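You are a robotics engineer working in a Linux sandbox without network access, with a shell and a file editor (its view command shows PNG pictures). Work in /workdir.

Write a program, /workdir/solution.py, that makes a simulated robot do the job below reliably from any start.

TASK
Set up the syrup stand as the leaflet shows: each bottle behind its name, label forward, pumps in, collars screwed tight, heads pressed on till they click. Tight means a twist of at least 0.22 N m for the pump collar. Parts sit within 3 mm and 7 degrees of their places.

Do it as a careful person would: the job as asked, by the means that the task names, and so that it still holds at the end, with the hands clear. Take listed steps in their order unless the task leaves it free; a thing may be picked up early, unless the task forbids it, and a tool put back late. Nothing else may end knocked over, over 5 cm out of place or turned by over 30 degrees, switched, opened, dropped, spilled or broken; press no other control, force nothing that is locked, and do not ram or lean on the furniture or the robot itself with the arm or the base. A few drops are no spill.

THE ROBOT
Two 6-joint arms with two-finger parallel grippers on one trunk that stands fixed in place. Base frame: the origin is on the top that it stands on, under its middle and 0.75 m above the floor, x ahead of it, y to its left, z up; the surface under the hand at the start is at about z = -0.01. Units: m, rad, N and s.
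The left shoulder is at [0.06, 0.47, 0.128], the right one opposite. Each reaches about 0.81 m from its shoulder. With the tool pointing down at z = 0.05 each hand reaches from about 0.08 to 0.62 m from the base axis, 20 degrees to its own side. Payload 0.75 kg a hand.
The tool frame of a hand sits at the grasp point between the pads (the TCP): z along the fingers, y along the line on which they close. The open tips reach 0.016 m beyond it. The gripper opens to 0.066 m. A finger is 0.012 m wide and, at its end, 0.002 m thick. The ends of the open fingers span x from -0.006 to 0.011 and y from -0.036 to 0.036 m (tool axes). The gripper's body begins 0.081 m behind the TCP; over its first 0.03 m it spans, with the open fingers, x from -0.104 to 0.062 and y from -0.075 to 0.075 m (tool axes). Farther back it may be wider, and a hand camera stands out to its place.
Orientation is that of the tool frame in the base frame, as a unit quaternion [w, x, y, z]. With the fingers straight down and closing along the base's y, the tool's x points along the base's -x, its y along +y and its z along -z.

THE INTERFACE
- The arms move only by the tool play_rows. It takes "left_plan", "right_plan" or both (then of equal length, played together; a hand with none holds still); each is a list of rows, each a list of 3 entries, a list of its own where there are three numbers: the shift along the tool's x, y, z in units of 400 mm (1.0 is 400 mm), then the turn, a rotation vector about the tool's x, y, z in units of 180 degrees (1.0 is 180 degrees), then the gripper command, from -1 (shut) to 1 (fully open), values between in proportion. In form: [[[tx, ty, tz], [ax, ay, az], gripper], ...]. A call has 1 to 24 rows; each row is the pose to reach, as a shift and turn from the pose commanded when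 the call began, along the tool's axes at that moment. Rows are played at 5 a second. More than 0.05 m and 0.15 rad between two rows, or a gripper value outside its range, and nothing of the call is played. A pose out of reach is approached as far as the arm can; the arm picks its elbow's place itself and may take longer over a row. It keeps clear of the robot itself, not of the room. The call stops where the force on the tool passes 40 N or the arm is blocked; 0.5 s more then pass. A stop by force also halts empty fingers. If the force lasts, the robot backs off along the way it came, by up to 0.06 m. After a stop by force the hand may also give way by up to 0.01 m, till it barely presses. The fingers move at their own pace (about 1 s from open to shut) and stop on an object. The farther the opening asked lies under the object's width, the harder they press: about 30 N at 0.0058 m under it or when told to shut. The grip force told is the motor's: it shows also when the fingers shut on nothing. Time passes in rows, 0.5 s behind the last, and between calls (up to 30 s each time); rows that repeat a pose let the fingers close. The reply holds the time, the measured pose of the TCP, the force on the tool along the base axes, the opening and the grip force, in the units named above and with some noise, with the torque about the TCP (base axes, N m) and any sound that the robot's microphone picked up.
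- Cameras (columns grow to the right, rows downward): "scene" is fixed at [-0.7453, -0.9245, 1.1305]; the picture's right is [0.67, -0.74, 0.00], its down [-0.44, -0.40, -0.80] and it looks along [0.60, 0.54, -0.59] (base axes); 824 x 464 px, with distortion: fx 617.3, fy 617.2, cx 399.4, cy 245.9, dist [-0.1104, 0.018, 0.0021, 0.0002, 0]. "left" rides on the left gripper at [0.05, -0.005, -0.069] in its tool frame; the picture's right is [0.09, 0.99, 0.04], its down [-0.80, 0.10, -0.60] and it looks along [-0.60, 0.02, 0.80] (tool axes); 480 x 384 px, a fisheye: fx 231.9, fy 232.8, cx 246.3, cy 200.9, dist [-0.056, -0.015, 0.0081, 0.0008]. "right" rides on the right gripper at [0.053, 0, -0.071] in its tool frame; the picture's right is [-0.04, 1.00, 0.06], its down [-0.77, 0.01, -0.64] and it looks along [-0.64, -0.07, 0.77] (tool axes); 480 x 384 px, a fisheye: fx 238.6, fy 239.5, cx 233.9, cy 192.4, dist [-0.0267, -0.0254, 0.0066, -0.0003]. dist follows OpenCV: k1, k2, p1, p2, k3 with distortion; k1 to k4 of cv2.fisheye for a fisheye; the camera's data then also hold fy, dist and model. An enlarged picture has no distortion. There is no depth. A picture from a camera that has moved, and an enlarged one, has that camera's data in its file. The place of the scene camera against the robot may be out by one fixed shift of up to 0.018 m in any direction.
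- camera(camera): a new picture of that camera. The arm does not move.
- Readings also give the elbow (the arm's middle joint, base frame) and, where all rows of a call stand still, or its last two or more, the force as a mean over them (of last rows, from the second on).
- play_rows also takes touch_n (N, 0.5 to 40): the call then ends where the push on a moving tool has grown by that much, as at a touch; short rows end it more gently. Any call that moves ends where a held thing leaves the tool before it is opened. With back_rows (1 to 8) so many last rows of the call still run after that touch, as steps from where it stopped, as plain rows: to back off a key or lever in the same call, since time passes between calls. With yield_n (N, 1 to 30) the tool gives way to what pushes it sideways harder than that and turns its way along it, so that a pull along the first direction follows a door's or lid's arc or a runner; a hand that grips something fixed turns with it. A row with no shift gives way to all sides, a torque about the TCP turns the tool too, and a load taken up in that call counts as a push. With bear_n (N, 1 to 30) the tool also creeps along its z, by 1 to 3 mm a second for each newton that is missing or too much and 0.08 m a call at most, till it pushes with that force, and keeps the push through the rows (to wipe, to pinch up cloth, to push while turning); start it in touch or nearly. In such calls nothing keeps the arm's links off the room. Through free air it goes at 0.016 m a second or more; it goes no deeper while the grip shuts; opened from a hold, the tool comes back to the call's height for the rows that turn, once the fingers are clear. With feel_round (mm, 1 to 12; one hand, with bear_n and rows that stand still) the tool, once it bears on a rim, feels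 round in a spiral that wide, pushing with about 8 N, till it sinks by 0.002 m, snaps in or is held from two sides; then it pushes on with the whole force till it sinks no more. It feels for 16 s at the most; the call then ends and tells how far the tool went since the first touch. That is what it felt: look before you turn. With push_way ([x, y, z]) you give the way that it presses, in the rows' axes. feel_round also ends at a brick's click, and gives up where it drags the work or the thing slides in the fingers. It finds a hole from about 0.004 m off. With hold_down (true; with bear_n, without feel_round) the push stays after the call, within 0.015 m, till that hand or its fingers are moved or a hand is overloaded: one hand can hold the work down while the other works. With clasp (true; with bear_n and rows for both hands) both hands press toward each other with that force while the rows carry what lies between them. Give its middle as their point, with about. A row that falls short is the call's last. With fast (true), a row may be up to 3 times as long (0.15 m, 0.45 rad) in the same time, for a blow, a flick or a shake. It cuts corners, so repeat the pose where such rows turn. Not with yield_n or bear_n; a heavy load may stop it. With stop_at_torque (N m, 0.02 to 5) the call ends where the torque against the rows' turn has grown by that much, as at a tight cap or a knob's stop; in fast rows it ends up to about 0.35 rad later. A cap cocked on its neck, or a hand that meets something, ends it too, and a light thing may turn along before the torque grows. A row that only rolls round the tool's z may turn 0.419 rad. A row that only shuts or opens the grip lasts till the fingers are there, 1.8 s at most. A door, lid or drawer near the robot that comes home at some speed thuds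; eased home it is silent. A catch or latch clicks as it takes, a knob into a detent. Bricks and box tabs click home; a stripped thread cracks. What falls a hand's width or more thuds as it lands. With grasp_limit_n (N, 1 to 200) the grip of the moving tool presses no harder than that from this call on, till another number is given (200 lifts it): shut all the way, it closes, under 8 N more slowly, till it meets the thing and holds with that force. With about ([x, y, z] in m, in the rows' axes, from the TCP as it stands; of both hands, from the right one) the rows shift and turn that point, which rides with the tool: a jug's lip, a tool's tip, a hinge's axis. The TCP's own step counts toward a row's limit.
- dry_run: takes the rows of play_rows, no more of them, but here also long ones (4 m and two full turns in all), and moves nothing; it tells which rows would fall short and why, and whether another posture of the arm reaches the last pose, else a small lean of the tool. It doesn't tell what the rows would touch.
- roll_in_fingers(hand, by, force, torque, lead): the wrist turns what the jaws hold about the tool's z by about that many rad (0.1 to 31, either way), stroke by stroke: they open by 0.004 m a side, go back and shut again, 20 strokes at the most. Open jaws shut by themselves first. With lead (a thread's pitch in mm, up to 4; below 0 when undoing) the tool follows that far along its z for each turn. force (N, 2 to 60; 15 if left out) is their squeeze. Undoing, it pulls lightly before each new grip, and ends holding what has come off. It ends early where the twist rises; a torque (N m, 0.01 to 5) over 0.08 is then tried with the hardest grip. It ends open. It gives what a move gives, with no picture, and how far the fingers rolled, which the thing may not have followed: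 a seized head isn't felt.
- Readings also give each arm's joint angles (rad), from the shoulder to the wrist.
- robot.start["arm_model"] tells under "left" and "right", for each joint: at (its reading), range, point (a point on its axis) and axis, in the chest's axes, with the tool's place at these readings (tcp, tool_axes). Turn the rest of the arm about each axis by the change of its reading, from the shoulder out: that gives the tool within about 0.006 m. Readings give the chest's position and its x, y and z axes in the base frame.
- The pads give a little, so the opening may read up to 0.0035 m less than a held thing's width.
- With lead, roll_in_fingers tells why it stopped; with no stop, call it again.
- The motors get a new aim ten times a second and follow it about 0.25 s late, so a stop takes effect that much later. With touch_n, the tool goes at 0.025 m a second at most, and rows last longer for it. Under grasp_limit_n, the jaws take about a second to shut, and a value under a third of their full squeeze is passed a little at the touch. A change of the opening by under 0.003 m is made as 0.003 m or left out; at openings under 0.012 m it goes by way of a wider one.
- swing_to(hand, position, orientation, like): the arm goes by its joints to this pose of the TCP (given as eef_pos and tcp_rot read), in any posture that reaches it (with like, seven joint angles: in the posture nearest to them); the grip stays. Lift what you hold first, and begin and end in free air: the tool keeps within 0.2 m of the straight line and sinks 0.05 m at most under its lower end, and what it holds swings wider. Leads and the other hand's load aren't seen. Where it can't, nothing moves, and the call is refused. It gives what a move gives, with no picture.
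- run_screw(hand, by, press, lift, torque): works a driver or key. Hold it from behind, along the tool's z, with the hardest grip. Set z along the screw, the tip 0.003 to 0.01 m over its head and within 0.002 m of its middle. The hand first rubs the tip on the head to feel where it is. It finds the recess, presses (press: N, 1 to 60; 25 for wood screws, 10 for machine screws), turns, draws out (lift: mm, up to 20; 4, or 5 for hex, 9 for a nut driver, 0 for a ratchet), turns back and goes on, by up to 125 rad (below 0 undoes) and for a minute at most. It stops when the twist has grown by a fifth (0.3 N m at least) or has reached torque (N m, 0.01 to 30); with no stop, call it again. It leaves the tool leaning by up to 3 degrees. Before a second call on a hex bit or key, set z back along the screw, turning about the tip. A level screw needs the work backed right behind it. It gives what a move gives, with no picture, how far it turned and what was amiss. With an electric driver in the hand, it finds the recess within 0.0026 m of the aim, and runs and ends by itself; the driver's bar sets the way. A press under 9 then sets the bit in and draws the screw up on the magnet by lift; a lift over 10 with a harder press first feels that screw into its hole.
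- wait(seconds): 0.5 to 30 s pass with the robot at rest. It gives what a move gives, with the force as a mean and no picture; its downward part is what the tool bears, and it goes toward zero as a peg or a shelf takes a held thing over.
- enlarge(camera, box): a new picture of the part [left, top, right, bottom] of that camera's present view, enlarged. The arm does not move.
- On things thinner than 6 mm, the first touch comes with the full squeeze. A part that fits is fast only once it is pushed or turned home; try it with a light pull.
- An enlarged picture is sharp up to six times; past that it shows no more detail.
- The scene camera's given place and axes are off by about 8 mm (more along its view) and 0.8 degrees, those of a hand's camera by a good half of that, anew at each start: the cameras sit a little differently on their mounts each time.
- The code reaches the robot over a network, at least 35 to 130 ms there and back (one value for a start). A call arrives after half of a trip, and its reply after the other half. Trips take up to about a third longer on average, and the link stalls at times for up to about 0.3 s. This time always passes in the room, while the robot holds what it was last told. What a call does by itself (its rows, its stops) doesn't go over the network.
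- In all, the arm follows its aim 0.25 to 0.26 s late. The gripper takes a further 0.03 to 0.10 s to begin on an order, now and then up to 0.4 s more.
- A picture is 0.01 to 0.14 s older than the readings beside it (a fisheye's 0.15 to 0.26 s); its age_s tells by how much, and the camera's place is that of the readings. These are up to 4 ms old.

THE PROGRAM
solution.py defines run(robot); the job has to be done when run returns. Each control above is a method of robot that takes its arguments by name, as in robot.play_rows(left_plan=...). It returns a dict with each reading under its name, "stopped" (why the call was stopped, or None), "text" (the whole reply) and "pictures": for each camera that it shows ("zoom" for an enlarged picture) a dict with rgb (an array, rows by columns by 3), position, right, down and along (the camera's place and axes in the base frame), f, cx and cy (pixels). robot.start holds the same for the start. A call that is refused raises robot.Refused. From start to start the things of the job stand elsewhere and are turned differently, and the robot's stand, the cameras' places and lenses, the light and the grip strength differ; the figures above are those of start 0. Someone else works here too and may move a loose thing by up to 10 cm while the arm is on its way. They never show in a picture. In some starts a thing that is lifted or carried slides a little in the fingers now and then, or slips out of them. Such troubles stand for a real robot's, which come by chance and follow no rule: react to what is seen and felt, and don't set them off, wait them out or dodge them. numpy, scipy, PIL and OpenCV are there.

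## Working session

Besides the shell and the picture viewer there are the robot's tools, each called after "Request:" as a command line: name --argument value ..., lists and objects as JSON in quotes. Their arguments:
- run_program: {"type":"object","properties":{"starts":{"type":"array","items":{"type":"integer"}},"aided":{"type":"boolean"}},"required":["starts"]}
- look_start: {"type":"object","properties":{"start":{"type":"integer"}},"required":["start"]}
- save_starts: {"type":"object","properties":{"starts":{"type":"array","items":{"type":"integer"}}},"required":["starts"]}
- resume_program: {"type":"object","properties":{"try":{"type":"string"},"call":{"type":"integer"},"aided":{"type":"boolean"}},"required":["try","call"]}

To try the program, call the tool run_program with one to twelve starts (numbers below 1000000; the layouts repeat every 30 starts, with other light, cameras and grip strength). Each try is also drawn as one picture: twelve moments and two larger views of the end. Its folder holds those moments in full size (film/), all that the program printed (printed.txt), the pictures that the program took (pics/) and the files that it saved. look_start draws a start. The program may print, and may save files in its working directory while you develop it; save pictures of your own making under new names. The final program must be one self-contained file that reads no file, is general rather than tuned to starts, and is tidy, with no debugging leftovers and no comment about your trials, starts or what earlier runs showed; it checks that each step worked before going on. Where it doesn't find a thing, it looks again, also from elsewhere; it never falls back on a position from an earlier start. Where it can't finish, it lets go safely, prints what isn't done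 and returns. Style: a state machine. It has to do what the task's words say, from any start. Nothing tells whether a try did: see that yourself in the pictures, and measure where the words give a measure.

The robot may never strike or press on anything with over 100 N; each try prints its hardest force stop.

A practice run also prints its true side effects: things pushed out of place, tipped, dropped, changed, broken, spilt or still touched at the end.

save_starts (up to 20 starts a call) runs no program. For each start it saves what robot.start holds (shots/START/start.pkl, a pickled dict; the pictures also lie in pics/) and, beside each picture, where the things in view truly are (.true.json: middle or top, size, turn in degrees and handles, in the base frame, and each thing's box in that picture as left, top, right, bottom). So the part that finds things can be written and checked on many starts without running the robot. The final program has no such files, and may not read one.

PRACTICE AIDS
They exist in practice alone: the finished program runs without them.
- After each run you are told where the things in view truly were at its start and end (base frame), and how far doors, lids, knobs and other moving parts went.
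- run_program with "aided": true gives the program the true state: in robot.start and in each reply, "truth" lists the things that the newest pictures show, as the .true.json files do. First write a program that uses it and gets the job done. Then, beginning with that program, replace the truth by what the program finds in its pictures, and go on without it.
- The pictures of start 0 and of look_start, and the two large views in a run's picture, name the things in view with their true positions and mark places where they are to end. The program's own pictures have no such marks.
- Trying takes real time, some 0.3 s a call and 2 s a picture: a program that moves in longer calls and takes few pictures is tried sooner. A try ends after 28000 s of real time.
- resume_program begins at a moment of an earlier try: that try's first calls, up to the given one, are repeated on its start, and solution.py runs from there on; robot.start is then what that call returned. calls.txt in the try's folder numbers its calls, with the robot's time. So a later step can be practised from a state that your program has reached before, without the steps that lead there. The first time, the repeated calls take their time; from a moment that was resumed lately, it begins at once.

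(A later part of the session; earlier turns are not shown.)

```bash
cd /workdir && cat src/3_vision.py src/5_spotting.py
```

```text
# -------------------------------------------------------------------- seeing


def sample(image, pixels):
    """The image's values at an array of pixel places; zero outside of it."""
    shape = pixels.shape[:-1]
    flat = pixels.reshape(-1, 2).astype(np.float32)
    grid = np.vstack([flat, np.zeros((-len(flat) % 256 or 256, 2), np.float32)]).reshape(-1, 256, 2)
    values = cv2.remap(image, grid, None, cv2.INTER_LINEAR)
    return values.reshape(-1, *image.shape[2:])[:len(flat)].reshape(shape + image.shape[2:])


def project(lens, points):
    """Pixel places of points that are given in the camera's frame."""
    x, y, z = np.moveaxis(points, -1, 0)
    if lens.get("model") == "fisheye":
        radius = np.hypot(x, y) + 1e-12
        angle = np.minimum(np.arctan2(radius, z), 1.5)
        scale = angle * np.polyval(np.r_[lens["dist"][::-1], 1], angle**2) / radius
    else:
        scale = 1 / np.maximum(z, 1e-3)
    return np.stack([lens["cx"] + lens["f"] * scale * x, lens["cy"] + lens.get("fy", lens["f"]) * scale * y], -1)


class View:
    """A picture from a hand's camera, with the camera's true pose."""

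    def __init__(self, arm, picture):
        self.arm, self.lens = arm, picture
        self.joints = arm.camera_joints(camera_pose(picture))
        self.tool = arm.true_forward(self.joints)
        self.camera = self.tool @ arm.mount()
        self.rgb = np.asarray(picture["rgb"], np.float32)
        self.free = np.ones(self.rgb.shape[:2], np.float32)
        if picture.get("model") == "fisheye":
            v, u = np.indices(self.free.shape)
            self.free[np.hypot(u - picture["cx"], v - picture["cy"]) > 0.98 * picture["f"]] = 0
        for piece in finger_pieces(arm.gap()):
            self.hide(self.tool(piece))

    def pixels(self, points):
        return project(self.lens, self.camera.inv()(points))

    def hide(self, body):
        """Takes what a convex body, given by its corners, covers out of use."""
        points = self.camera.inv()((body[:, None] + body[None]).reshape(-1, 3) / 2)
        points = points[unit(points)[:, 2] > 0.15]
        if len(points) > 2:
            cv2.fillConvexPoly(self.free, cv2.convexHull(project(self.lens, points).astype(np.int32)), 0)

    def shows(self, pixels):
        return sample(self.free, pixels) > 0.99

    def density(self, point):
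        """Pixels to the metre at a point."""
        return norm(self.pixels(point + MM * self.camera.R[:, 0]) - self.pixels(point)) / MM

    def balanced(self):
        """The picture in shares of the table's colour."""
        pixels = self.rgb[::3, ::3][self.free[::3, ::3] > 0]
        pixels = pixels[pixels.min(1) >= np.percentile(pixels.min(1), 45)]
        return cv2.GaussianBlur(self.rgb, (0, 0), 0.7) / (np.median(pixels, axis=0) + 1)

    def across(self, edges):
        """Pixel places of edge samples and the directions across them, from the inner side out."""
        at = self.pixels(edges[:, :3])
        along = self.pixels(edges[:, :3] + 1e-4 * edges[:, 3:6]) - at
        out = self.pixels(edges[:, :3] + 1e-4 * edges[:, 6:9]) - at
        normal = unit(along[:, ::-1] * [-1, 1])
        return at, normal * np.where((normal * out).sum(1) < 0, -1, 1)[:, None]

    def find_edges(self, edges, reach):
        """Looks across each sample for its change of colour. Gives places, directions, seen, found."""
        at, normal = self.across(edges)
        offsets = np.arange(-np.ceil(reach) - 3, np.ceil(reach) + 3.1, 0.5)
        line = at[:, None] + offsets[None, :, None] * normal[:, None]
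        colours = sample(self.rgb, line)
        for side in (-1.2, 1.2):
            colours += sample(self.rgb, line + side * (normal[:, ::-1] * [-1, 1])[:, None])
        slope = 2 * gaussian_filter1d(colours, 1.8, axis=1, order=1) / (gaussian_filter1d(colours, 8, axis=1) + 24)
        strength = edge_strength(slope, edges[:, None, 9:12])
        usable = cv2.erode(self.shows(line).astype(np.uint8), np.ones((1, 11), np.uint8), borderValue=0) > 0
        best = (strength * usable * np.exp(-0.5 * (offsets / reach) ** 2))[:, 1:-1].argmax(1) + 1
        row = np.arange(len(edges))
        before, peak, after = (strength[row, best + i] for i in (-1, 0, 1))
        offset = offsets[best] + 0.25 * np.clip((before - after) / np.minimum(before - 2 * peak + after, -1e-9), -2, 2)
        seen = usable[:, len(offsets) // 2]
        found = seen & usable[row, best] & (peak > np.maximum(0.05 * norm(edges[:, 9:12], axis=1), 0.012))
        return at + offset[:, None] * normal, normal, seen, found

    def edge_score(self, edges, shifts, blur):
        """How well the edges match the picture under each of the shifts."""
        logs = cv2.GaussianBlur(np.log(self.rgb + 8), (0, 0), blur)
        free = cv2.erode(self.free, np.ones((int(2 * blur) | 1,) * 2))[..., None]
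        _, normal = self.across(edges)
        places = self.pixels(edges[:, None, :3] + shifts[None])
        slope = sum(sample(cv2.Sobel(logs, -1, 1 - i, i) * free, places) * normal[:, i, None, None] for i in (0, 1))
        full = np.maximum(norm(edges[:, None, 9:12], axis=2), 0.2) * 1.6 / blur
        return np.clip(edge_strength(slope, edges[:, None, 9:12]) / full, -1, 1).sum(0)


def look(arm):
    return View(arm, arm.link.call("camera", camera=arm.name)["pictures"][arm.name])


def in_sight(arm, pose, point):
    return unit((pose @ arm.mount()).inv()(point))[2] > np.cos(42 * DEG)


def zoom(arm, points, margin=6):
    """An enlarged view that takes in the points."""
    size = np.array(arm.lens["rgb"].shape[1::-1])
    pixels = project(arm.lens, (arm.pose() @ arm.mount()).inv()(points))
    low = np.clip(pixels.min(0) - margin, 0, size - 40)
    high = np.clip(pixels.max(0) + margin, low + 40, size)
    reply = arm.link.call("enlarge", camera=arm.name, box=[int(value) for value in (*low, *high)])
    return View(arm, reply["pictures"]["zoom"])


def edge_strength(slope, step):
    """The slope's part along the expected step of colour; all of it where none is expected."""
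    return np.where(step.any(-1), (slope * unit(step)).sum(-1), 0.8 * norm(slope, axis=-1))


def moved_edges(edges, pose, scale=1.0):
    return np.hstack([pose(scale * edges[:, :3]), edges[:, 3:6] @ pose.R.T, edges[:, 6:9] @ pose.R.T, edges[:, 9:]])


def placed_edges(outline, pose, scale, view):
    """The edges of an outline that face the camera, in the base frame."""
    return moved_edges(outline(pose.inv()(view.camera.p) / scale), pose, scale)


def search(outline, scale, view, poses, reach, count=1, axes=(EX, EY), steps=10):
    """The poses that match best, each unlike the others, of some poses under a grid of shifts along two axes."""
    line = np.linspace(-reach, reach, 2 * steps + 1)
    shifts = np.array([a * axes[0] + b * axes[1] for a in line for b in line if np.hypot(a, b) <= reach * 1.05])
    blur = max(1.2, 0.6 * view.density(placed_edges(outline, poses[0], scale, view)[:, :3].mean(0)) * reach / steps)
    scores = np.array([view.edge_score(placed_edges(outline, pose, scale, view), shifts, blur) for pose in poses])
    found = []
    for _ in range(count):
        pose, shift = np.unravel_index(scores.argmax(), scores.shape)
        found.append(poses[pose].moved(shifts[shift]))
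        scores[:, norm(shifts - shifts[shift], axis=1) < 1.5 * reach / steps] = -np.inf
    return found


class Fit:
    """Lays an outline on the edges in a view.

    spread: how far the pose may stray from the guess, along and about the axes. Results: pose, match (the
    share of the visible outline that lies on edges), support (their count) and information.
    """

    def __init__(self, outline, scale, view, guess, spread, reach=3 * MM, axes=(EX, EY, EZ)):
        self.pose = guess
        root = np.kron(np.eye(2), axes) / spread
        prior = root @ root.T
        for share in (1, 0.7, 0.45, 0.3, 0.2, 0.2):
            edges = placed_edges(outline, self.pose, scale, view)
            pixels = max(2.5, max(share * reach, 0.55 * MM) * view.density(edges[:, :3].mean(0)))
            at, normal, seen, found = view.find_edges(edges, pixels)
            points, tolerance = self.pose.inv()(edges[found, :3]), pixels / 4
            for _ in range(3):
                miss, J = self.misses(view, points, at[found], normal[found])
                weight = 1 / (tolerance**2 + miss**2) / (1 + (miss / (3 * tolerance)) ** 2)
                self.information = J.T @ (J * weight[:, None])
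                step = np.linalg.solve(self.information + prior, J.T @ (miss * weight) + prior @ self.pose.to(guess))
                self.pose = self.pose.moved(step[:3], step[3:])
        self.support = int((abs(miss) < 1.8 * tolerance).sum())
        self.match = self.support / max(seen.sum(), 30)

    def misses(self, view, points, at, normal):
        """How far (pixels) the outline's points lie from their edges, and how that changes with the pose."""
        points = self.pose(points)
        here = view.pixels(points)
        slope = np.stack([((view.pixels(points + 1e-5 * axis) - here) * normal).sum(1) / 1e-5 for axis in np.eye(3)], 1)
        return ((at - here) * normal).sum(1), np.hstack([slope, np.cross(points - self.pose.p, slope)])


def soft(value, start, end):
    """A ramp from 0 at start to 1 at end."""
    return np.clip((value - start) / (end - start), 0, 1).astype(np.float32)


def grain(balanced):
    """The edges of a picture as complex numbers: near 1 in size where there is one, at twice the angle across it."""
    logs = np.log(balanced + 0.06)
    down, right = np.gradient(2 * logs - logs.mean(-1, keepdims=True), axis=(0, 1))
    squares = ((down + 1j * right) ** 2).mean(-1)
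    return squares / (abs(squares) + 1e-4)


def hues(balanced):
    """How much each pixel looks like each flavour's colour, like gold, black and steel; its lightness and grain."""
    red, green, blue = np.moveaxis(np.log(balanced + 0.06), -1, 0)
    lightness = balanced.max(-1)
    return {"vanilla": soft(green - blue, 0.2, 0.45) * soft(red - green, -0.25, -0.1) * soft(red - green, 0.5, 0.35)
            * soft(green - blue - (red - green), 0.05, 0.25),
            "cherry": soft(red - green, 0.25, 0.55) * soft(red - green - (green - blue), 0.1, 0.35),
            "mint": soft(green - red, 0.18, 0.42) * soft(green - blue, 0.05, 0.2),
            "gold": soft(green - blue, 0.15, 0.4) * soft(green - blue - (red - green), 0, 0.15),
            "black": soft(lightness, 0.62, 0.38) * soft(red - blue, 0.5, 0.3),
            "steel": soft(blue - red, -0.04, 0.12),
            "light": lightness.astype(np.float32),
            "grain": grain(balanced)}


class Chart:
    """A level grid over the table, on which views are laid."""

    def __init__(self, views, low=(-0.1, -0.62), high=(0.72, 0.55), cell=2 * MM):
        self.low, self.cell = np.array(low), cell
        self.xy = np.stack(np.meshgrid(*(np.arange(a, b, cell) for a, b in zip(low, high)), indexing="ij"), -1)
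        self.views, self.layers = [(view, view.balanced()) for view in views], {}
        self.likely = np.ones(self.xy.shape[:2])

    def layer(self, hue, height):
        """A hue in the mean of the views at one height: what truly lies that high comes out sharp."""
        if height not in self.layers:
            points = np.dstack([self.xy, np.full(self.xy.shape[:2], height)])
            total = weights = 0.002
            for view, colours in self.views:
                pixels = view.pixels(points)
                weight = (view.shows(pixels) * unit(view.camera.p - points)[..., 2] ** 4)[..., None]
                total, weights = total + weight * sample(colours, pixels), weights + weight
            self.layers[height] = hues(total / weights)
        return self.layers[height][hue]

    def around(self, layer, inner, outer):
        """The mean of a layer over a ring around each cell."""
        radii = self.cell * norm(np.indices((41, 41)) - 20, axis=0)
        kernel = ((radii >= inner) & (radii <= outer)).astype(np.float32)
        return cv2.filter2D(layer, -1, kernel / kernel.sum())

    def along(self, layer, yaw, ahead, aside):
        """The mean of a layer over a rectangle, given by two ranges, that is turned about each cell."""
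        reach = int(np.hypot(abs(np.array(ahead)).max(), abs(np.array(aside)).max()) / self.cell) + 1
        x, y = np.tensordot(rz(-yaw)[:2, :2], self.cell * (np.indices((2 * reach + 1,) * 2) - reach), 1)
        kernel = ((x >= ahead[0]) & (x <= ahead[1]) & (y >= aside[0]) & (y <= aside[1])).astype(np.float32)
        return cv2.filter2D(layer, -1, kernel / kernel.sum())

    def beside(self, layer, offset):
        """The value of a layer at an offset from each cell."""
        return cv2.warpAffine(layer, np.c_[np.eye(2), -offset[1::-1] / self.cell], layer.shape[::-1])

    def traced(self, layer, edges):
        """How well a layer of grain runs along some edge samples that are laid about each cell."""
        cells = np.rint(edges[:, :2] / self.cell).astype(int)
        kernel = np.zeros(2 * abs(cells).max(0) + 1, complex)
        np.add.at(kernel, tuple((cells + abs(cells).max(0)).T), (edges[:, 6] + 1j * edges[:, 7]) ** 2 / len(edges))
        match = sum(cv2.filter2D(part(layer), -1, part(kernel)) for part in (np.real, np.imag))
        return cv2.dilate(np.maximum(match, 0), np.ones((3, 3)))

    def peaks(self, score, least, apart=0.025):
        """The scores and places of the peaks, the highest first."""
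        score, found = score * self.likely, []
        while score.max() > least and len(found) < 10:
            found.append((score.max(), self.xy.reshape(-1, 2)[score.argmax()]))
            score[norm(self.xy - found[-1][1], axis=2) < apart] = least
        return found


# ------------------------------------------------------------------ spotting
# Rough poses from colours, the likeliest first. Each is checked by a closer look before it is believed.


def spot_stand(view):
    """Poses of the stand, each with its order of names: two plates with the third colour between them."""
    chart, height = Chart([view]), STAND_HEIGHT - 5 * MM
    masks, blobs = {}, []
    for flavour in FLAVOURS:
        mask = cv2.morphologyEx((chart.layer(flavour, height) > 0.4).astype(np.uint8), cv2.MORPH_CLOSE, np.ones((5, 5)))
        masks[flavour] = cv2.morphologyEx(mask, cv2.MORPH_OPEN, np.ones((3, 3)))
        _, _, stats, middles = cv2.connectedComponentsWithStats(masks[flavour])
        blobs += [(flavour, middle[::-1]) for stat, middle in zip(stats[1:], middles[1:]) if 90 < stat[4] < 900]
    for (first, left), (last, right) in itertools.permutations(blobs, 2):
        between = [flavour for flavour in FLAVOURS if flavour not in (first, last)]
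        middle, size = (left + right) / 2, chart.cell * norm(right - left) / (2 * PITCH)
        row, column = middle.astype(int)
        if (first != last and left[1] > right[1] and 0.7 < size < 1.35
                and masks[between[0]][row - 3:row + 4, column - 3:column + 4].sum() > 10):
            R = rz(heading(right - left))
            yield Pose(np.r_[chart.low + chart.cell * middle, height] - PLATE_Y * R[:, 1], R), (first, *between, last)


def spot_bottles(chart, table, scale, flavour):
    surface = chart.layer(flavour, table + scale * SYRUP_TOP)
    score = chart.around(surface, 0.012, 0.022) - 0.5 * chart.around(surface, 0.032, 0.04)
    return [Pose(np.r_[xy, table]) for _, xy in chart.peaks(score, 0.25, 0.05)]


def spot_collars(chart, table, scale):
    gold, light = (chart.layer(hue, table + scale * COLLAR_HEIGHT) for hue in ("gold", "light"))
    hole = soft(chart.around(light, 0, 0.005) / chart.around(light, 0.01, 0.015), 0.95, 0.7)
    score = hole * chart.around(gold, 0.01, 0.015) - chart.around(gold, 0.024, 0.03)
    return [Pose(np.r_[xy, table]) for _, xy in chart.peaks(score, 0.3)]


def turned_peaks(chart, table, yaws, scores, least, apart):
    """Poses at the peaks of scores that are given for each of some headings."""
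    best = np.argmax(scores, axis=0)
    return [Pose(np.r_[xy, table], rz(yaws[best[tuple(np.rint((xy - chart.low) / chart.cell).astype(int))]]))
            for _, xy in chart.peaks(np.max(scores, axis=0), least, apart)]


def spot_fallen_bottles(chart, table, scale, flavour):
    """Poses of fallen bottles; the neck may be at either end."""
    syrup, yaws = chart.layer(flavour, table + scale * BOTTLE_HALF), np.arange(0, 180, 6) * DEG
    scores = [chart.along(syrup, yaw, (-0.022, 0.022), (-0.042, 0.042)) for yaw in yaws]
    return turned_peaks(chart, table, yaws, scores, 0.4, 0.06)


def spot_heads(chart, table, scale):
    black = chart.layer("black", table + scale * COLLAR_HEIGHT)
    dark = soft(chart.layer("light", table + scale * COLLAR_HEIGHT), 1.0, 0.3)
    body = chart.around(black, 0, 0.009) - chart.around(black, 0.017, 0.022)
    yaws, scores = np.arange(0, 360, 6) * DEG, []
    for yaw in yaws:
        left, spout, right = (chart.along(dark, yaw, (x - 0.0025, x + 0.0025), (-0.035, -0.021))
                              for x in (-0.01, 0, 0.01))
        scores.append(body * (0.3 + np.tanh(3 * (spout - np.maximum(left, right)))))
    return turned_peaks(chart, table, yaws, scores, 0.2, 0.025)


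def spot_holders(chart, table, scale):
    """Poses of the holder: a bar of bluish steel with the round, warmer flanges of three pumps on it."""
    steel, edges = (chart.layer(hue, table + scale * HOLDER_HEIGHT + 3 * MM) for hue in ("steel", "grain"))
    steel, flange = chart.around(steel, 0, 0.009), chart.traced(edges, ring(scale * FLANGE_RADIUS, 0, ANY_STEP, 48))
    yaws, scores, bar = np.arange(-90, 90, 2) * DEG, [], frame(np.zeros(3), HOLDER_TOP, ANY_STEP, 0.002)
    for yaw in yaws:
        places = np.outer([-1.43, -1, -0.5, 0, 0.5, 1, 1.43], scale * HOLDER_PITCH * level(yaw))
        row = np.array([chart.beside(steel, place) for place in places])
        warmer = np.minimum(np.vstack([row[:-1:2] - row[1::2], row[2::2] - row[1::2]]), 0.2).mean(0)
        flanges = np.mean([chart.beside(flange, place) for place in places[1::2]], axis=0)
        sides = [chart.traced(edges, moved_edges(bar[side * bar[:, 1] > 0], Pose(R=rz(yaw)), scale))
                 for side in (-1, 1)]
        scores.append((warmer * flanges * np.minimum(*sides)).astype(np.float32))
    return turned_peaks(chart, table, yaws, scores, 0.01, 0.03)
```

```bash
cd /workdir && cat src/4_shapes.py src/7_finding.py
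```

```text
# -------------------------------------------------------------------- shapes
# Sizes are those of a set of scale 1; the scale is measured. An edge sample is a row of twelve
# numbers: its place, its direction, the way out of the face, and the step of colour met that way.

FLAVOURS = ("vanilla", "cherry", "mint")
PAINT = {"table": (1, 1, 1), "wood": (0.52, 0.38, 0.28), "pocket": (0.2, 0.17, 0.15), "gold": (0.9, 0.7, 0.3),
         "vanilla": (1.17, 1.0, 0.25), "cherry": (0.9, 0.23, 0.23), "mint": (0.27, 0.8, 0.47)}
STAND_HEIGHT = 0.031
STAND_TOP = (0.2395, 0.0973)
PITCH = 0.078
POCKET_SIDE, POCKET_Y = 0.0513, 0.0087
PLATE, PLATE_Y = (0.0628, 0.0212), -0.0339
BOTTLE_HEIGHT, BOTTLE_HALF, BOTTLE_CORNER, BOTTLE_WALL = 0.116, 0.0248, 0.0098, (0.0024, 0.082)
BOTTLE_WEIGHT = 3.0
SYRUP_FOOT, SYRUP_TOP, SYRUP_HALF, SYRUP_CORNER = 0.0048, 0.0805, 0.0231, 0.0095
# A bottle's own frame in that of a fallen bottle, which lies on the table under the syrup's middle, the neck toward -y.
LYING = Pose([0, (SYRUP_FOOT + SYRUP_TOP) / 2, BOTTLE_HALF], rotm(EX * np.pi / 2))
# Sections from the shoulder to the lip: half width, rounding, height.
SHOULDER = np.array([(24.8, 9.8, 84.5), (21, 14, 93), (13, 13, 100.5), (13, 13, 113)]) * MM
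LABEL_BANDS, LABEL_HALF = (0.0313, 0.0473, 0.0637, 0.0785), 0.0125
NECK_FOOT, NECK_RADIUS, MOUTH_RADIUS = 0.103, 0.0134, 0.00977
NECK_PROFILE = np.array([(13.35, 104.6), (13.35, 113)]) * MM
PUMP_HEIGHT, PUMP_STEP, PUMP_SEAT, FLANGE_RADIUS = 0.1446, 0.1255, 0.103, 0.0127
PUMP_PROFILE = np.array([(3.4, 0), (3.4, 60.7), (9.15, 70.6), (9.15, 103), (12.7, 103), (12.7, 105), (7.6, 105),
                         (7.6, 124), (6.1, 125.5), (5.2, 125.5), (5.2, 134.9), (3.6, 134.9), (3.6, 143.4),
                         (2.5, 144.6)]) * MM
HOLDER_HEIGHT, HOLDER_TOP, HOLDER_FOOT, HOLDER_PITCH = 0.114, (0.169, 0.0376), (0.176, 0.068), 0.0526
COLLAR_HEIGHT, COLLAR_ROOF, COLLAR_RADIUS, COLLAR_HOLE = 0.0163, 0.013, 0.0169, 0.008
COLLAR_SEAT, THREAD_LENGTH, THREAD_LEAD = PUMP_SEAT + 2 * MM - COLLAR_ROOF, 0.007, 0.003
COLLAR_PROFILE = np.array([(17.05, -0.3), (16.87, 14)]) * MM
HEAD_HEIGHT, HEAD_SOCKET, HEAD_RADIUS = 0.0205, 0.0113, 0.0122
HEAD_PROFILE = np.array([(11.2, 0.7), (11.46, 20.5)]) * MM
SPOUT, SPOUT_RADIUS = np.array([(0, -12, 15.9), (0, -32.2, 15), (0, -39.3, 9.9)]) * MM, 0.0031
ANY_STEP = np.zeros(3)


def colour_step(inner, outer):
    return np.log(np.add(PAINT[outer], 0.1)) - np.log(np.add(PAINT[inner], 0.1))


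def hue_step(inner):
    """The step from a colour to a grey of the same brightness."""
    step = colour_step(inner, "table")
    return step - step.mean()


def stroke(start, end, count, out, step):
    start, end = np.array(start, float), np.array(end, float)
    shares = np.linspace(0.1, 0.9, count)[:, None]
    return np.hstack([start + shares * (end - start), np.tile(np.r_[unit(end - start), out, step], (count, 1))])


def frame(middle, size, step, spacing=0.005, axes=(EX, EY)):
    """The four sides of a rectangle."""
    sides = []
    for i, sign in itertools.product((0, 1), (-1, 1)):
        centre, half = middle + sign * axes[i] * size[i] / 2, axes[1 - i] * size[1 - i] / 2
        sides.append(stroke(centre - half, centre + half, max(2, int(size[1 - i] / spacing)), sign * axes[i], step))
    return np.vstack(sides)


def ring(radius, height, step, count=32):
    angles = np.arange(count) * 2 * np.pi / count
    out = np.stack([np.cos(angles), np.sin(angles), 0 * angles], 1)
    return np.hstack([radius * out + height * EZ, np.cross(EZ, out), out, np.tile(step, (count, 1))])


def facing(edges, eye):
    """How squarely the way out of each sample points at the eye."""
    return (unit(eye - edges[:, :3]) * edges[:, 6:9]).sum(1)


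def flanks(start, end, radius, eye, step, spacing=0.003):
    """The two sides of a round rod as the eye sees them."""
    axis = unit(end - start)
    to_eye = eye - start - (eye - start) @ axis * axis
    if norm(to_eye) < 2 * radius:
        return np.zeros((0, 12))
    near = radius / norm(to_eye)
    outs = [near * unit(to_eye) + sign * np.sqrt(1 - near**2) * np.cross(axis, unit(to_eye)) for sign in (-1, 1)]
    count = 2 + int(norm(end - start) * norm(to_eye) / norm(eye - start) / spacing)
    return np.vstack([stroke(start + radius * out, end + radius * out, count, out, step) for out in outs])


def drum(profile, eye, step):
    """The silhouette, from above, of a body between two rings."""
    foot, top = (ring(radius, height, step, 48) for radius, height in profile)
    sides = flanks(profile[0, 1] * EZ, profile[1, 1] * EZ, profile[:, 0].mean(), eye, step)
    sides[:, :2] = sides[:, 6:8] * np.interp(sides[:, 2:3], profile[:, 1], profile[:, 0])
    return np.vstack([top[facing(top, eye) < 0], foot[facing(foot, eye) > 0], sides])


def covered(points, eye, profile, way=1):
    """Whether a turned body lies before the points as the eye sees them, or with way -1 behind them."""
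    rays = points[:, None] + way * np.geomspace(0.8 * MM, 0.13, 70)[:, None] * unit(eye - points)[:, None]
    radii = np.interp(rays[..., 2], profile[:, 1], profile[:, 0], left=0, right=0)
    return (norm(rays[..., :2], axis=2) < radii - 0.1 * MM).any(1)


def stand_outline(order):
    """The stand's top: its origin is the middle of it, and the name plates lie toward -y."""
    inner = []
    for slot, flavour in enumerate(order):
        x = (slot - 1) * PITCH
        inner.append(frame(np.array([x, POCKET_Y, 0]), (POCKET_SIDE,) * 2, colour_step("pocket", "wood")))
        inner.append(frame(np.array([x, PLATE_Y, 0]), PLATE, colour_step(flavour, "wood"), 0.004))
    rim = frame(np.zeros(3), STAND_TOP, colour_step("wood", "table"), 0.006)

    def outline(eye):
        return np.vstack(inner + [rim[facing(rim, eye) < -0.1]])
    return outline


def rounded_square(half, corner, height, step):
    bends = ring(corner, height, step, 24)[1::2]
    bends[:, :2] += (half - corner) * np.sign(bends[:, :2])
    sides = frame(height * EZ, (2 * (half - corner),) * 2, step, 0.0025)
    sides[:, :3] += corner * sides[:, 6:9]
    return np.vstack([bends, sides])


def corner_flanks(half, corner, low, high, eye, step):
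    """The two sides of an upright body with a rounded square for its section."""
    edges = np.vstack([flanks(np.r_[xy, low], np.r_[xy, high], corner, eye, step)
                       for xy in itertools.product((corner - half, half - corner), repeat=2)])
    return edges[(edges[:, :2] * edges[:, 6:8] > 0).all(1)]


def bottle_outline(flavour):
    """The glass, and the syrup, which fades toward its edges. Origin: the middle of the foot; the label faces -y."""
    step = 0.2 * unit(hue_step(flavour))
    near = np.vstack([rounded_square(BOTTLE_HALF, BOTTLE_CORNER, BOTTLE_WALL[0], ANY_STEP),
                      rounded_square(SYRUP_HALF, SYRUP_CORNER, SYRUP_FOOT, step),
                      rounded_square(SYRUP_HALF, SYRUP_CORNER, SYRUP_TOP, ANY_STEP)])
    far = rounded_square(SYRUP_HALF, SYRUP_CORNER, SYRUP_TOP, step)
    lip, throat = ring(MOUTH_RADIUS, BOTTLE_HEIGHT, step), ring(MOUTH_RADIUS, NECK_FOOT, step)
    neck = np.array([(NECK_RADIUS + MM, NECK_FOOT), (NECK_RADIUS + MM, BOTTLE_HEIGHT)])

    def outline(eye):
        sides = corner_flanks(SYRUP_HALF, SYRUP_CORNER, SYRUP_FOOT, SYRUP_TOP, eye, step)
        labelled = (sides[:, 1] < 0) & (sides[:, 2] > LABEL_BANDS[0])
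        body = np.vstack([corner_flanks(BOTTLE_HALF, BOTTLE_CORNER, *BOTTLE_WALL, eye, ANY_STEP), sides[~labelled],
                          near[facing(near, eye) > 0.16], far[facing(far, eye) < 0.12]])
        mouth = np.vstack([lip[norm(sighted(lip, eye, NECK_FOOT), axis=1) < MOUTH_RADIUS],
                           throat[norm(sighted(throat, eye, BOTTLE_HEIGHT), axis=1) < MOUTH_RADIUS],
                           drum(NECK_PROFILE, eye, -step)])
        on_syrup = norm(sighted(mouth, eye, SYRUP_TOP), 4, axis=1) < SYRUP_HALF - 1.5 * MM
        end_on = abs((unit(eye - body[:, :3]) * body[:, 3:6]).sum(1)) > 0.92
        return np.vstack([body[~covered(body[:, :3], eye, neck) & ~(end_on & (body[:, 5] == 0))], mouth[on_syrup]])
    return outline


def labelled_bottle_outline(flavour, lowest=0.0):
    plain, step = bottle_outline(flavour), colour_step(flavour, "table")
    bands = np.vstack([stroke((-LABEL_HALF, -BOTTLE_HALF, z), (LABEL_HALF, -BOTTLE_HALF, z), 8, way * EZ, step + 0.2)
                       for z, way in zip(LABEL_BANDS, (1, -1, 1, -1))])

    def outline(eye):
        edges = np.vstack([plain(eye), bands[unit(eye - bands[:, :3])[:, 1] < -0.2]])
        return edges[edges[:, 2] >= lowest]
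    return outline


def fallen_neck_outline(eye):
    half, corner, height = SHOULDER.T[..., None]
    side, strokes = unit(np.cross(EZ, LYING.inv()(eye))), []
    for out in (side, -side):
        points = (half - corner) * np.sign(out) + corner * out + height * EZ
        strokes += [stroke(start, end, 6, out, ANY_STEP) for start, end in zip(points, points[1:])]
    return moved_edges(np.vstack(strokes), LYING)


def fallen_bottle_outline(flavour):
    step = 0.2 * unit(hue_step(flavour))

    def outline(eye):
        neck, eye = fallen_neck_outline(eye), LYING.inv()(eye)
        parts = [corner_flanks(BOTTLE_HALF, BOTTLE_CORNER, *BOTTLE_WALL, eye, ANY_STEP),
                 corner_flanks(SYRUP_HALF, SYRUP_CORNER, SYRUP_FOOT, SYRUP_TOP, eye, step)[::2]]
        for height, way in ((SYRUP_FOOT, -1), (SYRUP_TOP, 1)):
            end = rounded_square(SYRUP_HALF, SYRUP_CORNER, height, step)
            parts.append(end[facing(end, eye) * way * np.sign(height - eye[2]) > 0.2])
            parts[-1][:, 6:9] = way * EZ
        return np.vstack([neck, moved_edges(np.vstack(parts), LYING)])
    return outline


def sighted(edges, eye, height):
    """Where the lines of sight through the samples pass a height."""
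    rays = edges[:, :3] - eye
    return eye[:2] + rays[:, :2] * (height - eye[2]) / rays[:, 2:]


def pump_outline(eye, lowest=0.0):
    """A pump from some height up. Origin: the end of its tube."""
    parts = [ring(radius, height, ANY_STEP, int(6 + 2.2 * radius / MM))
             for radius, height in PUMP_PROFILE[np.r_[0, 5:14]]]
    parts += [flanks(low[1] * EZ, high[1] * EZ, low[0], eye, ANY_STEP, 0.002)
              for low, high in zip(PUMP_PROFILE, PUMP_PROFILE[1:]) if low[0] == high[0]]
    edges = np.vstack(parts)
    return edges[(edges[:, 2] >= lowest) & ~covered(edges[:, :3], eye, PUMP_PROFILE)]


def collar_outline(eye):
    """Origin: the middle of the collar's open foot."""
    hole = ring(COLLAR_HOLE, COLLAR_HEIGHT, -hue_step("gold"))
    return np.vstack([drum(COLLAR_PROFILE, eye, hue_step("gold")), hole[facing(hole, eye) > 0]])


def fitted_collar_outline(eye):
    edges = drum(COLLAR_PROFILE, eye, ANY_STEP)
    return edges[~covered(edges[:, :3] + COLLAR_SEAT * EZ, eye, PUMP_PROFILE[6:] + [MM, 0])]


def head_outline(eye):
    """Origin: the middle of the head's foot; the spout points along -y."""
    step = np.full(3, 0.6)
    body = drum(HEAD_PROFILE, eye, step)
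    spout = np.vstack([flanks(start, end, SPOUT_RADIUS, eye, step, 0.002) for start, end in zip(SPOUT, SPOUT[1:])])
    x, y = sighted(body, eye, SPOUT[0, 2]).T
    profile = np.array([(HEAD_RADIUS + MM, 0), (HEAD_RADIUS + MM, HEAD_HEIGHT)])
    lost = covered(spout[:, :3], eye, profile) | covered(spout[:, :3], eye, profile, -1)
    return np.vstack([body[(y > 0) | (abs(x) > 1.6 * SPOUT_RADIUS)], spout[~lost]])


def post(radius, low, high, half=(0, 0), middle=(0, 0)):
    """An upright solid with a rounded rectangle for its section: middle, half sizes, rounding."""
    return np.r_[middle, (low + high) / 2, half, (high - low) / 2, radius]


SOLIDS = {
    "stand": [post(0, -STAND_HEIGHT, 0, np.divide(STAND_TOP, 2))],
    "holder": [post(0, 0, HOLDER_HEIGHT, np.divide(HOLDER_TOP, 2)), post(0, 0, 0.004, np.divide(HOLDER_FOOT, 2))],
    "bottle": [post(0.0098, 0, 0.09, (0.015, 0.015)), post(0.021, 0.09, 0.099),
               post(NECK_RADIUS, 0.099, BOTTLE_HEIGHT)],
    "fallen bottle": [post(0, 0, 2 * BOTTLE_HALF, (BOTTLE_HALF, 0.046), (0, -0.003)),
                      post(0, 0.011, 0.038, (NECK_RADIUS, 0.012), (0, -0.061))],
    "pump": [post(0.0034, 0, 0.065), post(0.0092, 0.065, PUMP_SEAT), post(FLANGE_RADIUS, PUMP_SEAT, 0.105),
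             post(0.0076, 0.105, 0.125), post(0.0052, 0.125, PUMP_HEIGHT)],
    "collar": [post(COLLAR_RADIUS, 0, COLLAR_HEIGHT)],
    "head": [post(HEAD_RADIUS, 0, HEAD_HEIGHT), post(SPOUT_RADIUS, 0.008, 0.019, (0, 0.013), (0, -0.025))],
}

# Sections through a finger in the tool frame (mm): z, x from and to, y from and to beyond half the gap.
FINGER = np.array([(16, -1.5, 8.5, 0, 2.6), (-25, -17, 18, 4, 20), (-38, -23, 26, 5, 27), (-50, -28, 31, 5, 29),
                   (-62, -20, 20, 5, 29), (-76, -20, 20, 5, 29)]) * MM


def finger_pieces(gap, rim=0.7 * MM):
    """The corners of convex pieces that cover the fingers."""
    sections = [np.array([(x, y + gap / 2, z + rim) for x in (x0 - rim, x1 + rim) for y in (y0 - rim, y1 + rim)])
                for z, x0, x1, y0, y1 in FINGER]
    return [np.vstack(pair) * [1, side, 1] for pair in zip(sections, sections[1:]) for side in (-1, 1)]


def lattice(low, high, spacing=0.013):
    """Points over the faces of a box."""
    lines = [np.linspace(a, b, int((b - a) / spacing) + 2) for a, b in zip(low, high)]
    points = np.array(list(itertools.product(*lines)))
    return points[((points == low) | (points == high)).any(1)]


# The rail, the motor, the housing that stands out in front, and the camera.
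HAND_BODY = np.vstack([lattice((-0.02, -0.077, -0.101), (0.02, 0.077, -0.076), 0.016),
                       lattice((-0.04, -0.035, -0.23), (0.03, 0.035, -0.11), 0.04),
                       lattice((-0.112, -0.025, -0.142), (-0.055, 0.025, -0.098), 0.018),
                       lattice((0.042, -0.009, -0.096), (0.063, 0.009, -0.07))])
FINGER_SLICES = np.vstack([np.linspace(front, back, int((front[0] - back[0]) / 0.007) + 1, endpoint=False)
                           for front, back in zip(FINGER, FINGER[1:])])
FINGER_POINTS = np.array([(x, y, z) for z, x0, x1, y0, y1 in FINGER_SLICES
                          for x in (x0, (x0 + x1) / 2, x1) for y in (y0, y1)])


def hand_points(gap):
    finger = FINGER_POINTS + gap / 2 * EY
    return np.vstack([finger, finger * [1, -1, 1], HAND_BODY])


# ------------------------------------------------------------------- finding

SURVEY = [(0.08, 0.25), (0.1, 0.08), (0.22, 0.02), (0.36, 0.03), (0.46, 0.15), (0.33, 0.17), (0.2, 0.2), (0.22, 0.34),
          (0.35, 0.33), (0.48, 0.32)]
SURVEY += [(x, -y) for x, y in SURVEY] + [(0.5, -0.46), (0.33, -0.46)]
# The share of its outline by which a thing is first known, and by which a part is known again in its place.
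LEAST_MATCH = {"stand": 0.7, "bottle": 0.55, "fallen bottle": 0.5, "pump": 0.6, "collar": 0.65, "head": 0.75}
LEAST_MATCH_AGAIN = 0.55
EYE_CATCH = {"bottle": 0.06, "fallen bottle": BOTTLE_HALF, "holder": HOLDER_HEIGHT, "pump": PUMP_STEP}
ROUND = ("pump", "collar")


def measure(world, thing, view, reach, turn=8 * DEG, tilt=0.3 * DEG):
    """Corrects the pose of a thing that stands about where it is thought to. False if it isn't there."""
    outline, turn = world.outline(thing), 0 if thing.kind in ROUND else turn
    poses = thing.pose.upright().turned(np.linspace(-turn, turn, 2 * int(turn / (4 * DEG)) + 1))
    spread = [0.01, 0.01, (0.1 if thing.kind == "fallen bottle" else 3) * MM, tilt, tilt, turn + 1e-4]
    guesses = [thing.pose.upright()] + search(outline, world.scale, view, poses, reach, 3, steps=14)
    fits = [Fit(outline, world.scale, view, guess, spread, 1.5 * MM) for guess in guesses]
    fit = max(fits, key=lambda fit: fit.match)
    again = thing in world.things and thing is not world.stand and fit.match > LEAST_MATCH_AGAIN
    found = (again or fit.match > LEAST_MATCH[thing.kind]) and abs(fit.pose.p[2] - thing.pose.p[2]) < 0.008
    if found:
        world.shift(thing, fit.pose)
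    return found


def label_contrasts(world, bottle, view):
    """For each face that the view shows, by its quarter turns, how much it has of the label's bands."""
    contrasts = {}
    heights = [np.linspace(low, high, 11)[2:-2] for low, high in zip(LABEL_BANDS, LABEL_BANDS[1:])]
    bands = np.array([[(x, -BOTTLE_HALF, z) for x in np.linspace(-0.01, 0.01, 9) for z in band] for band in heights])
    for quarter in range(4):
        pose = bottle.pose @ Pose(R=rz(quarter * np.pi / 2))
        points = pose(world.scale * bands)
        pixels = view.pixels(points)
        if unit(view.camera.p - points.mean((0, 1))) @ pose.R[:, 1] < -0.17 and view.shows(pixels).mean() > 0.9:
            low, middle, high = np.log(sample(view.rgb, pixels).min(-1) + 8)
            contrasts[quarter] = min(np.median(low), np.median(high)) - np.percentile(middle, 25)
    return contrasts


def look_round(world, arms, thing):
    """Brings a camera to one side of a thing after another. Yields the arm each time."""
    point = thing.pose.p + world.scale * EYE_CATCH.get(thing.kind, 0.01) * EZ
    arm = min(arms, key=lambda arm: (bool(arm.held), norm(point - arm.shoulder)))
    make_room(world, arms, arm)
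    out, seen = heading(point - arm.shoulder), []
    sides = list(out + np.array([0, 30, -30, 60, -60, 90, -90, 120, -120, 150, -150]) * DEG)
    while sides:
        side = max(sides, key=lambda side: min([abs(wrap(side - other)) for other in seen] + [80 * DEG]))
        sides.remove(side)
        for slant in np.array([36, 30] if thing.kind == "bottle" else [18, 28, 8]) * DEG:
            pose = viewpoint(world, arm, point, max(0.3 - point[2], 0.17) / np.cos(slant), side, slant)
            if pose and plan_travel(world, arm, pose):
                travel(world, arm, pose)
                seen.append(side)
                yield arm
                break


def inspect(world, arms, thing):
    """Whether a closer look confirms a thing."""
    return any(measure(world, thing, close_view(world, arm, thing, 0.014), 0.012, 16 * DEG)
               for arm in itertools.islice(look_round(world, arms, thing), 2))


def inspect_bottle(world, arms, bottle):
    """Whether closer looks confirm a bottle and show which face has the label."""
    faces, misses = {}, 0
    for arm in look_round(world, arms, bottle):
        view = close_view(world, arm, bottle, 0.016)
        if measure(world, bottle, view, 0.014, 8 * DEG if faces else 44 * DEG):
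            faces.update(label_contrasts(world, bottle, view))
        else:
            misses += 1
        labelled = [quarter for quarter in faces if faces[quarter] > 0.25] or set(range(4)) - set(faces)
        if len(labelled) == 1:
            bottle.pose = bottle.pose @ Pose(R=rz(labelled.pop() * np.pi / 2))
            return True
        if misses > 1 + len(faces):
            break
    return False


def inspect_fallen_bottle(world, arms, bottle):
    """Whether closer looks confirm a fallen bottle and show which end has the neck."""
    ends, misses = np.zeros(2), 0
    for arm in itertools.islice(look_round(world, arms, bottle), 4):
        view = close_view(world, arm, bottle, 0.035)
        if measure(world, bottle, view, 0.014, 16 * DEG):
            for end, pose in enumerate(bottle.pose.turned([0, np.pi])):
                neck = placed_edges(fallen_neck_outline, pose, world.scale, view)
                ends[end] += view.edge_score(neck, np.zeros((1, 3)), 2.5)[0]
        else:
            misses += 1
        if misses > 1 or ends.max() > 2 * ends.min():
            break
    bottle.pose, = bottle.pose.turned([ends.argmax() * np.pi])
    return ends.any()


def inspect_holder(world, arms, holder):
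    """The pumps that closer looks show in the holder."""
    seats = [holder.pose @ Pose(world.scale * np.array([slot * HOLDER_PITCH, 0, HOLDER_HEIGHT - PUMP_SEAT]))
             for slot in (-1, 0, 1)]
    pumps, found = [Thing("pump", seat) for seat in seats], []
    for arm in itertools.islice(look_round(world, arms, holder), 2):
        found += [pump for pump in pumps
                  if pump not in found and measure(world, pump, close_view(world, arm, pump, 0.014), 0.012)]
        if len(found) >= world.missing("pump"):
            break
    return found


def identify(world, arms, views):
    """Adds to the world what is missing in it and is found in the views."""
    chart = world.chart(views)

    def candidates(kind, spot, *flavour):
        missing = functools.partial(world.missing, kind.split()[-1], *flavour)
        poses = spot(chart, world.table, world.scale, *flavour) if missing() else []
        fresh = (Thing(kind, pose, *flavour) for pose in poses
                 if all(norm((pose.p - other.pose.p)[:2]) > 0.02 for other in world.things))
        return itertools.takewhile(lambda _: missing(), itertools.islice(fresh, missing() + 4))

    sought = [("bottle", spot_bottles, inspect_bottle, flavour) for flavour in FLAVOURS]
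    sought += [("fallen bottle", spot_fallen_bottles, inspect_fallen_bottle, flavour) for flavour in FLAVOURS]
    for kind, spot, confirm, *flavour in sought + [("collar", spot_collars, inspect), ("head", spot_heads, inspect)]:
        for thing in candidates(kind, spot, *flavour):
            if confirm(world, arms, thing):
                world.things.append(thing)
    for holder in candidates("holder", spot_holders):
        pumps = inspect_holder(world, arms, holder)
        if len(pumps) >= world.missing("pump"):
            world.things += [holder] + pumps
    world.places += [thing.pose.p for thing in world.things]


def survey(world, arms, places):
    """Looks at places of the table from above and takes up what is found there."""
    views = []
    for x, y in places:
        arm = min(arms, key=lambda arm: abs(arm.shoulder[1] - y))
        make_room(world, arms, arm)
        views += filter(None, [overlook(world, arm, x, y)])
    for view, thing in itertools.product(views, world.things):
        for body in world.bodies(thing.kind) if thing.slot is not None else []:
            view.hide(thing.pose(body))
    if views:
        identify(world, arms, views)


def refind_stand(world, arms):
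    """Looks for the stand anew. Gives how far it has been moved."""
    stand, before = world.stand, world.stand.pose
    for (x, y), arm in itertools.product([before.p[:2]] + STAND_SEARCH, [arm for arm in arms if not arm.held]):
        make_room(world, arms, arm)
        view = overlook(world, arm, x, y)
        for guess in [before] + [pose for pose, order in spot_stand(view) if order == world.order] if view else []:
            world.shift(stand, Pose([*guess.p[:2], before.p[2]], guess.R))
            if measure(world, stand, close_view(world, arm, stand, 0.02), 0.015):
                return norm(stand.pose.p - before.p)
            world.shift(stand, before)
    raise Trouble("the stand was not found")
```

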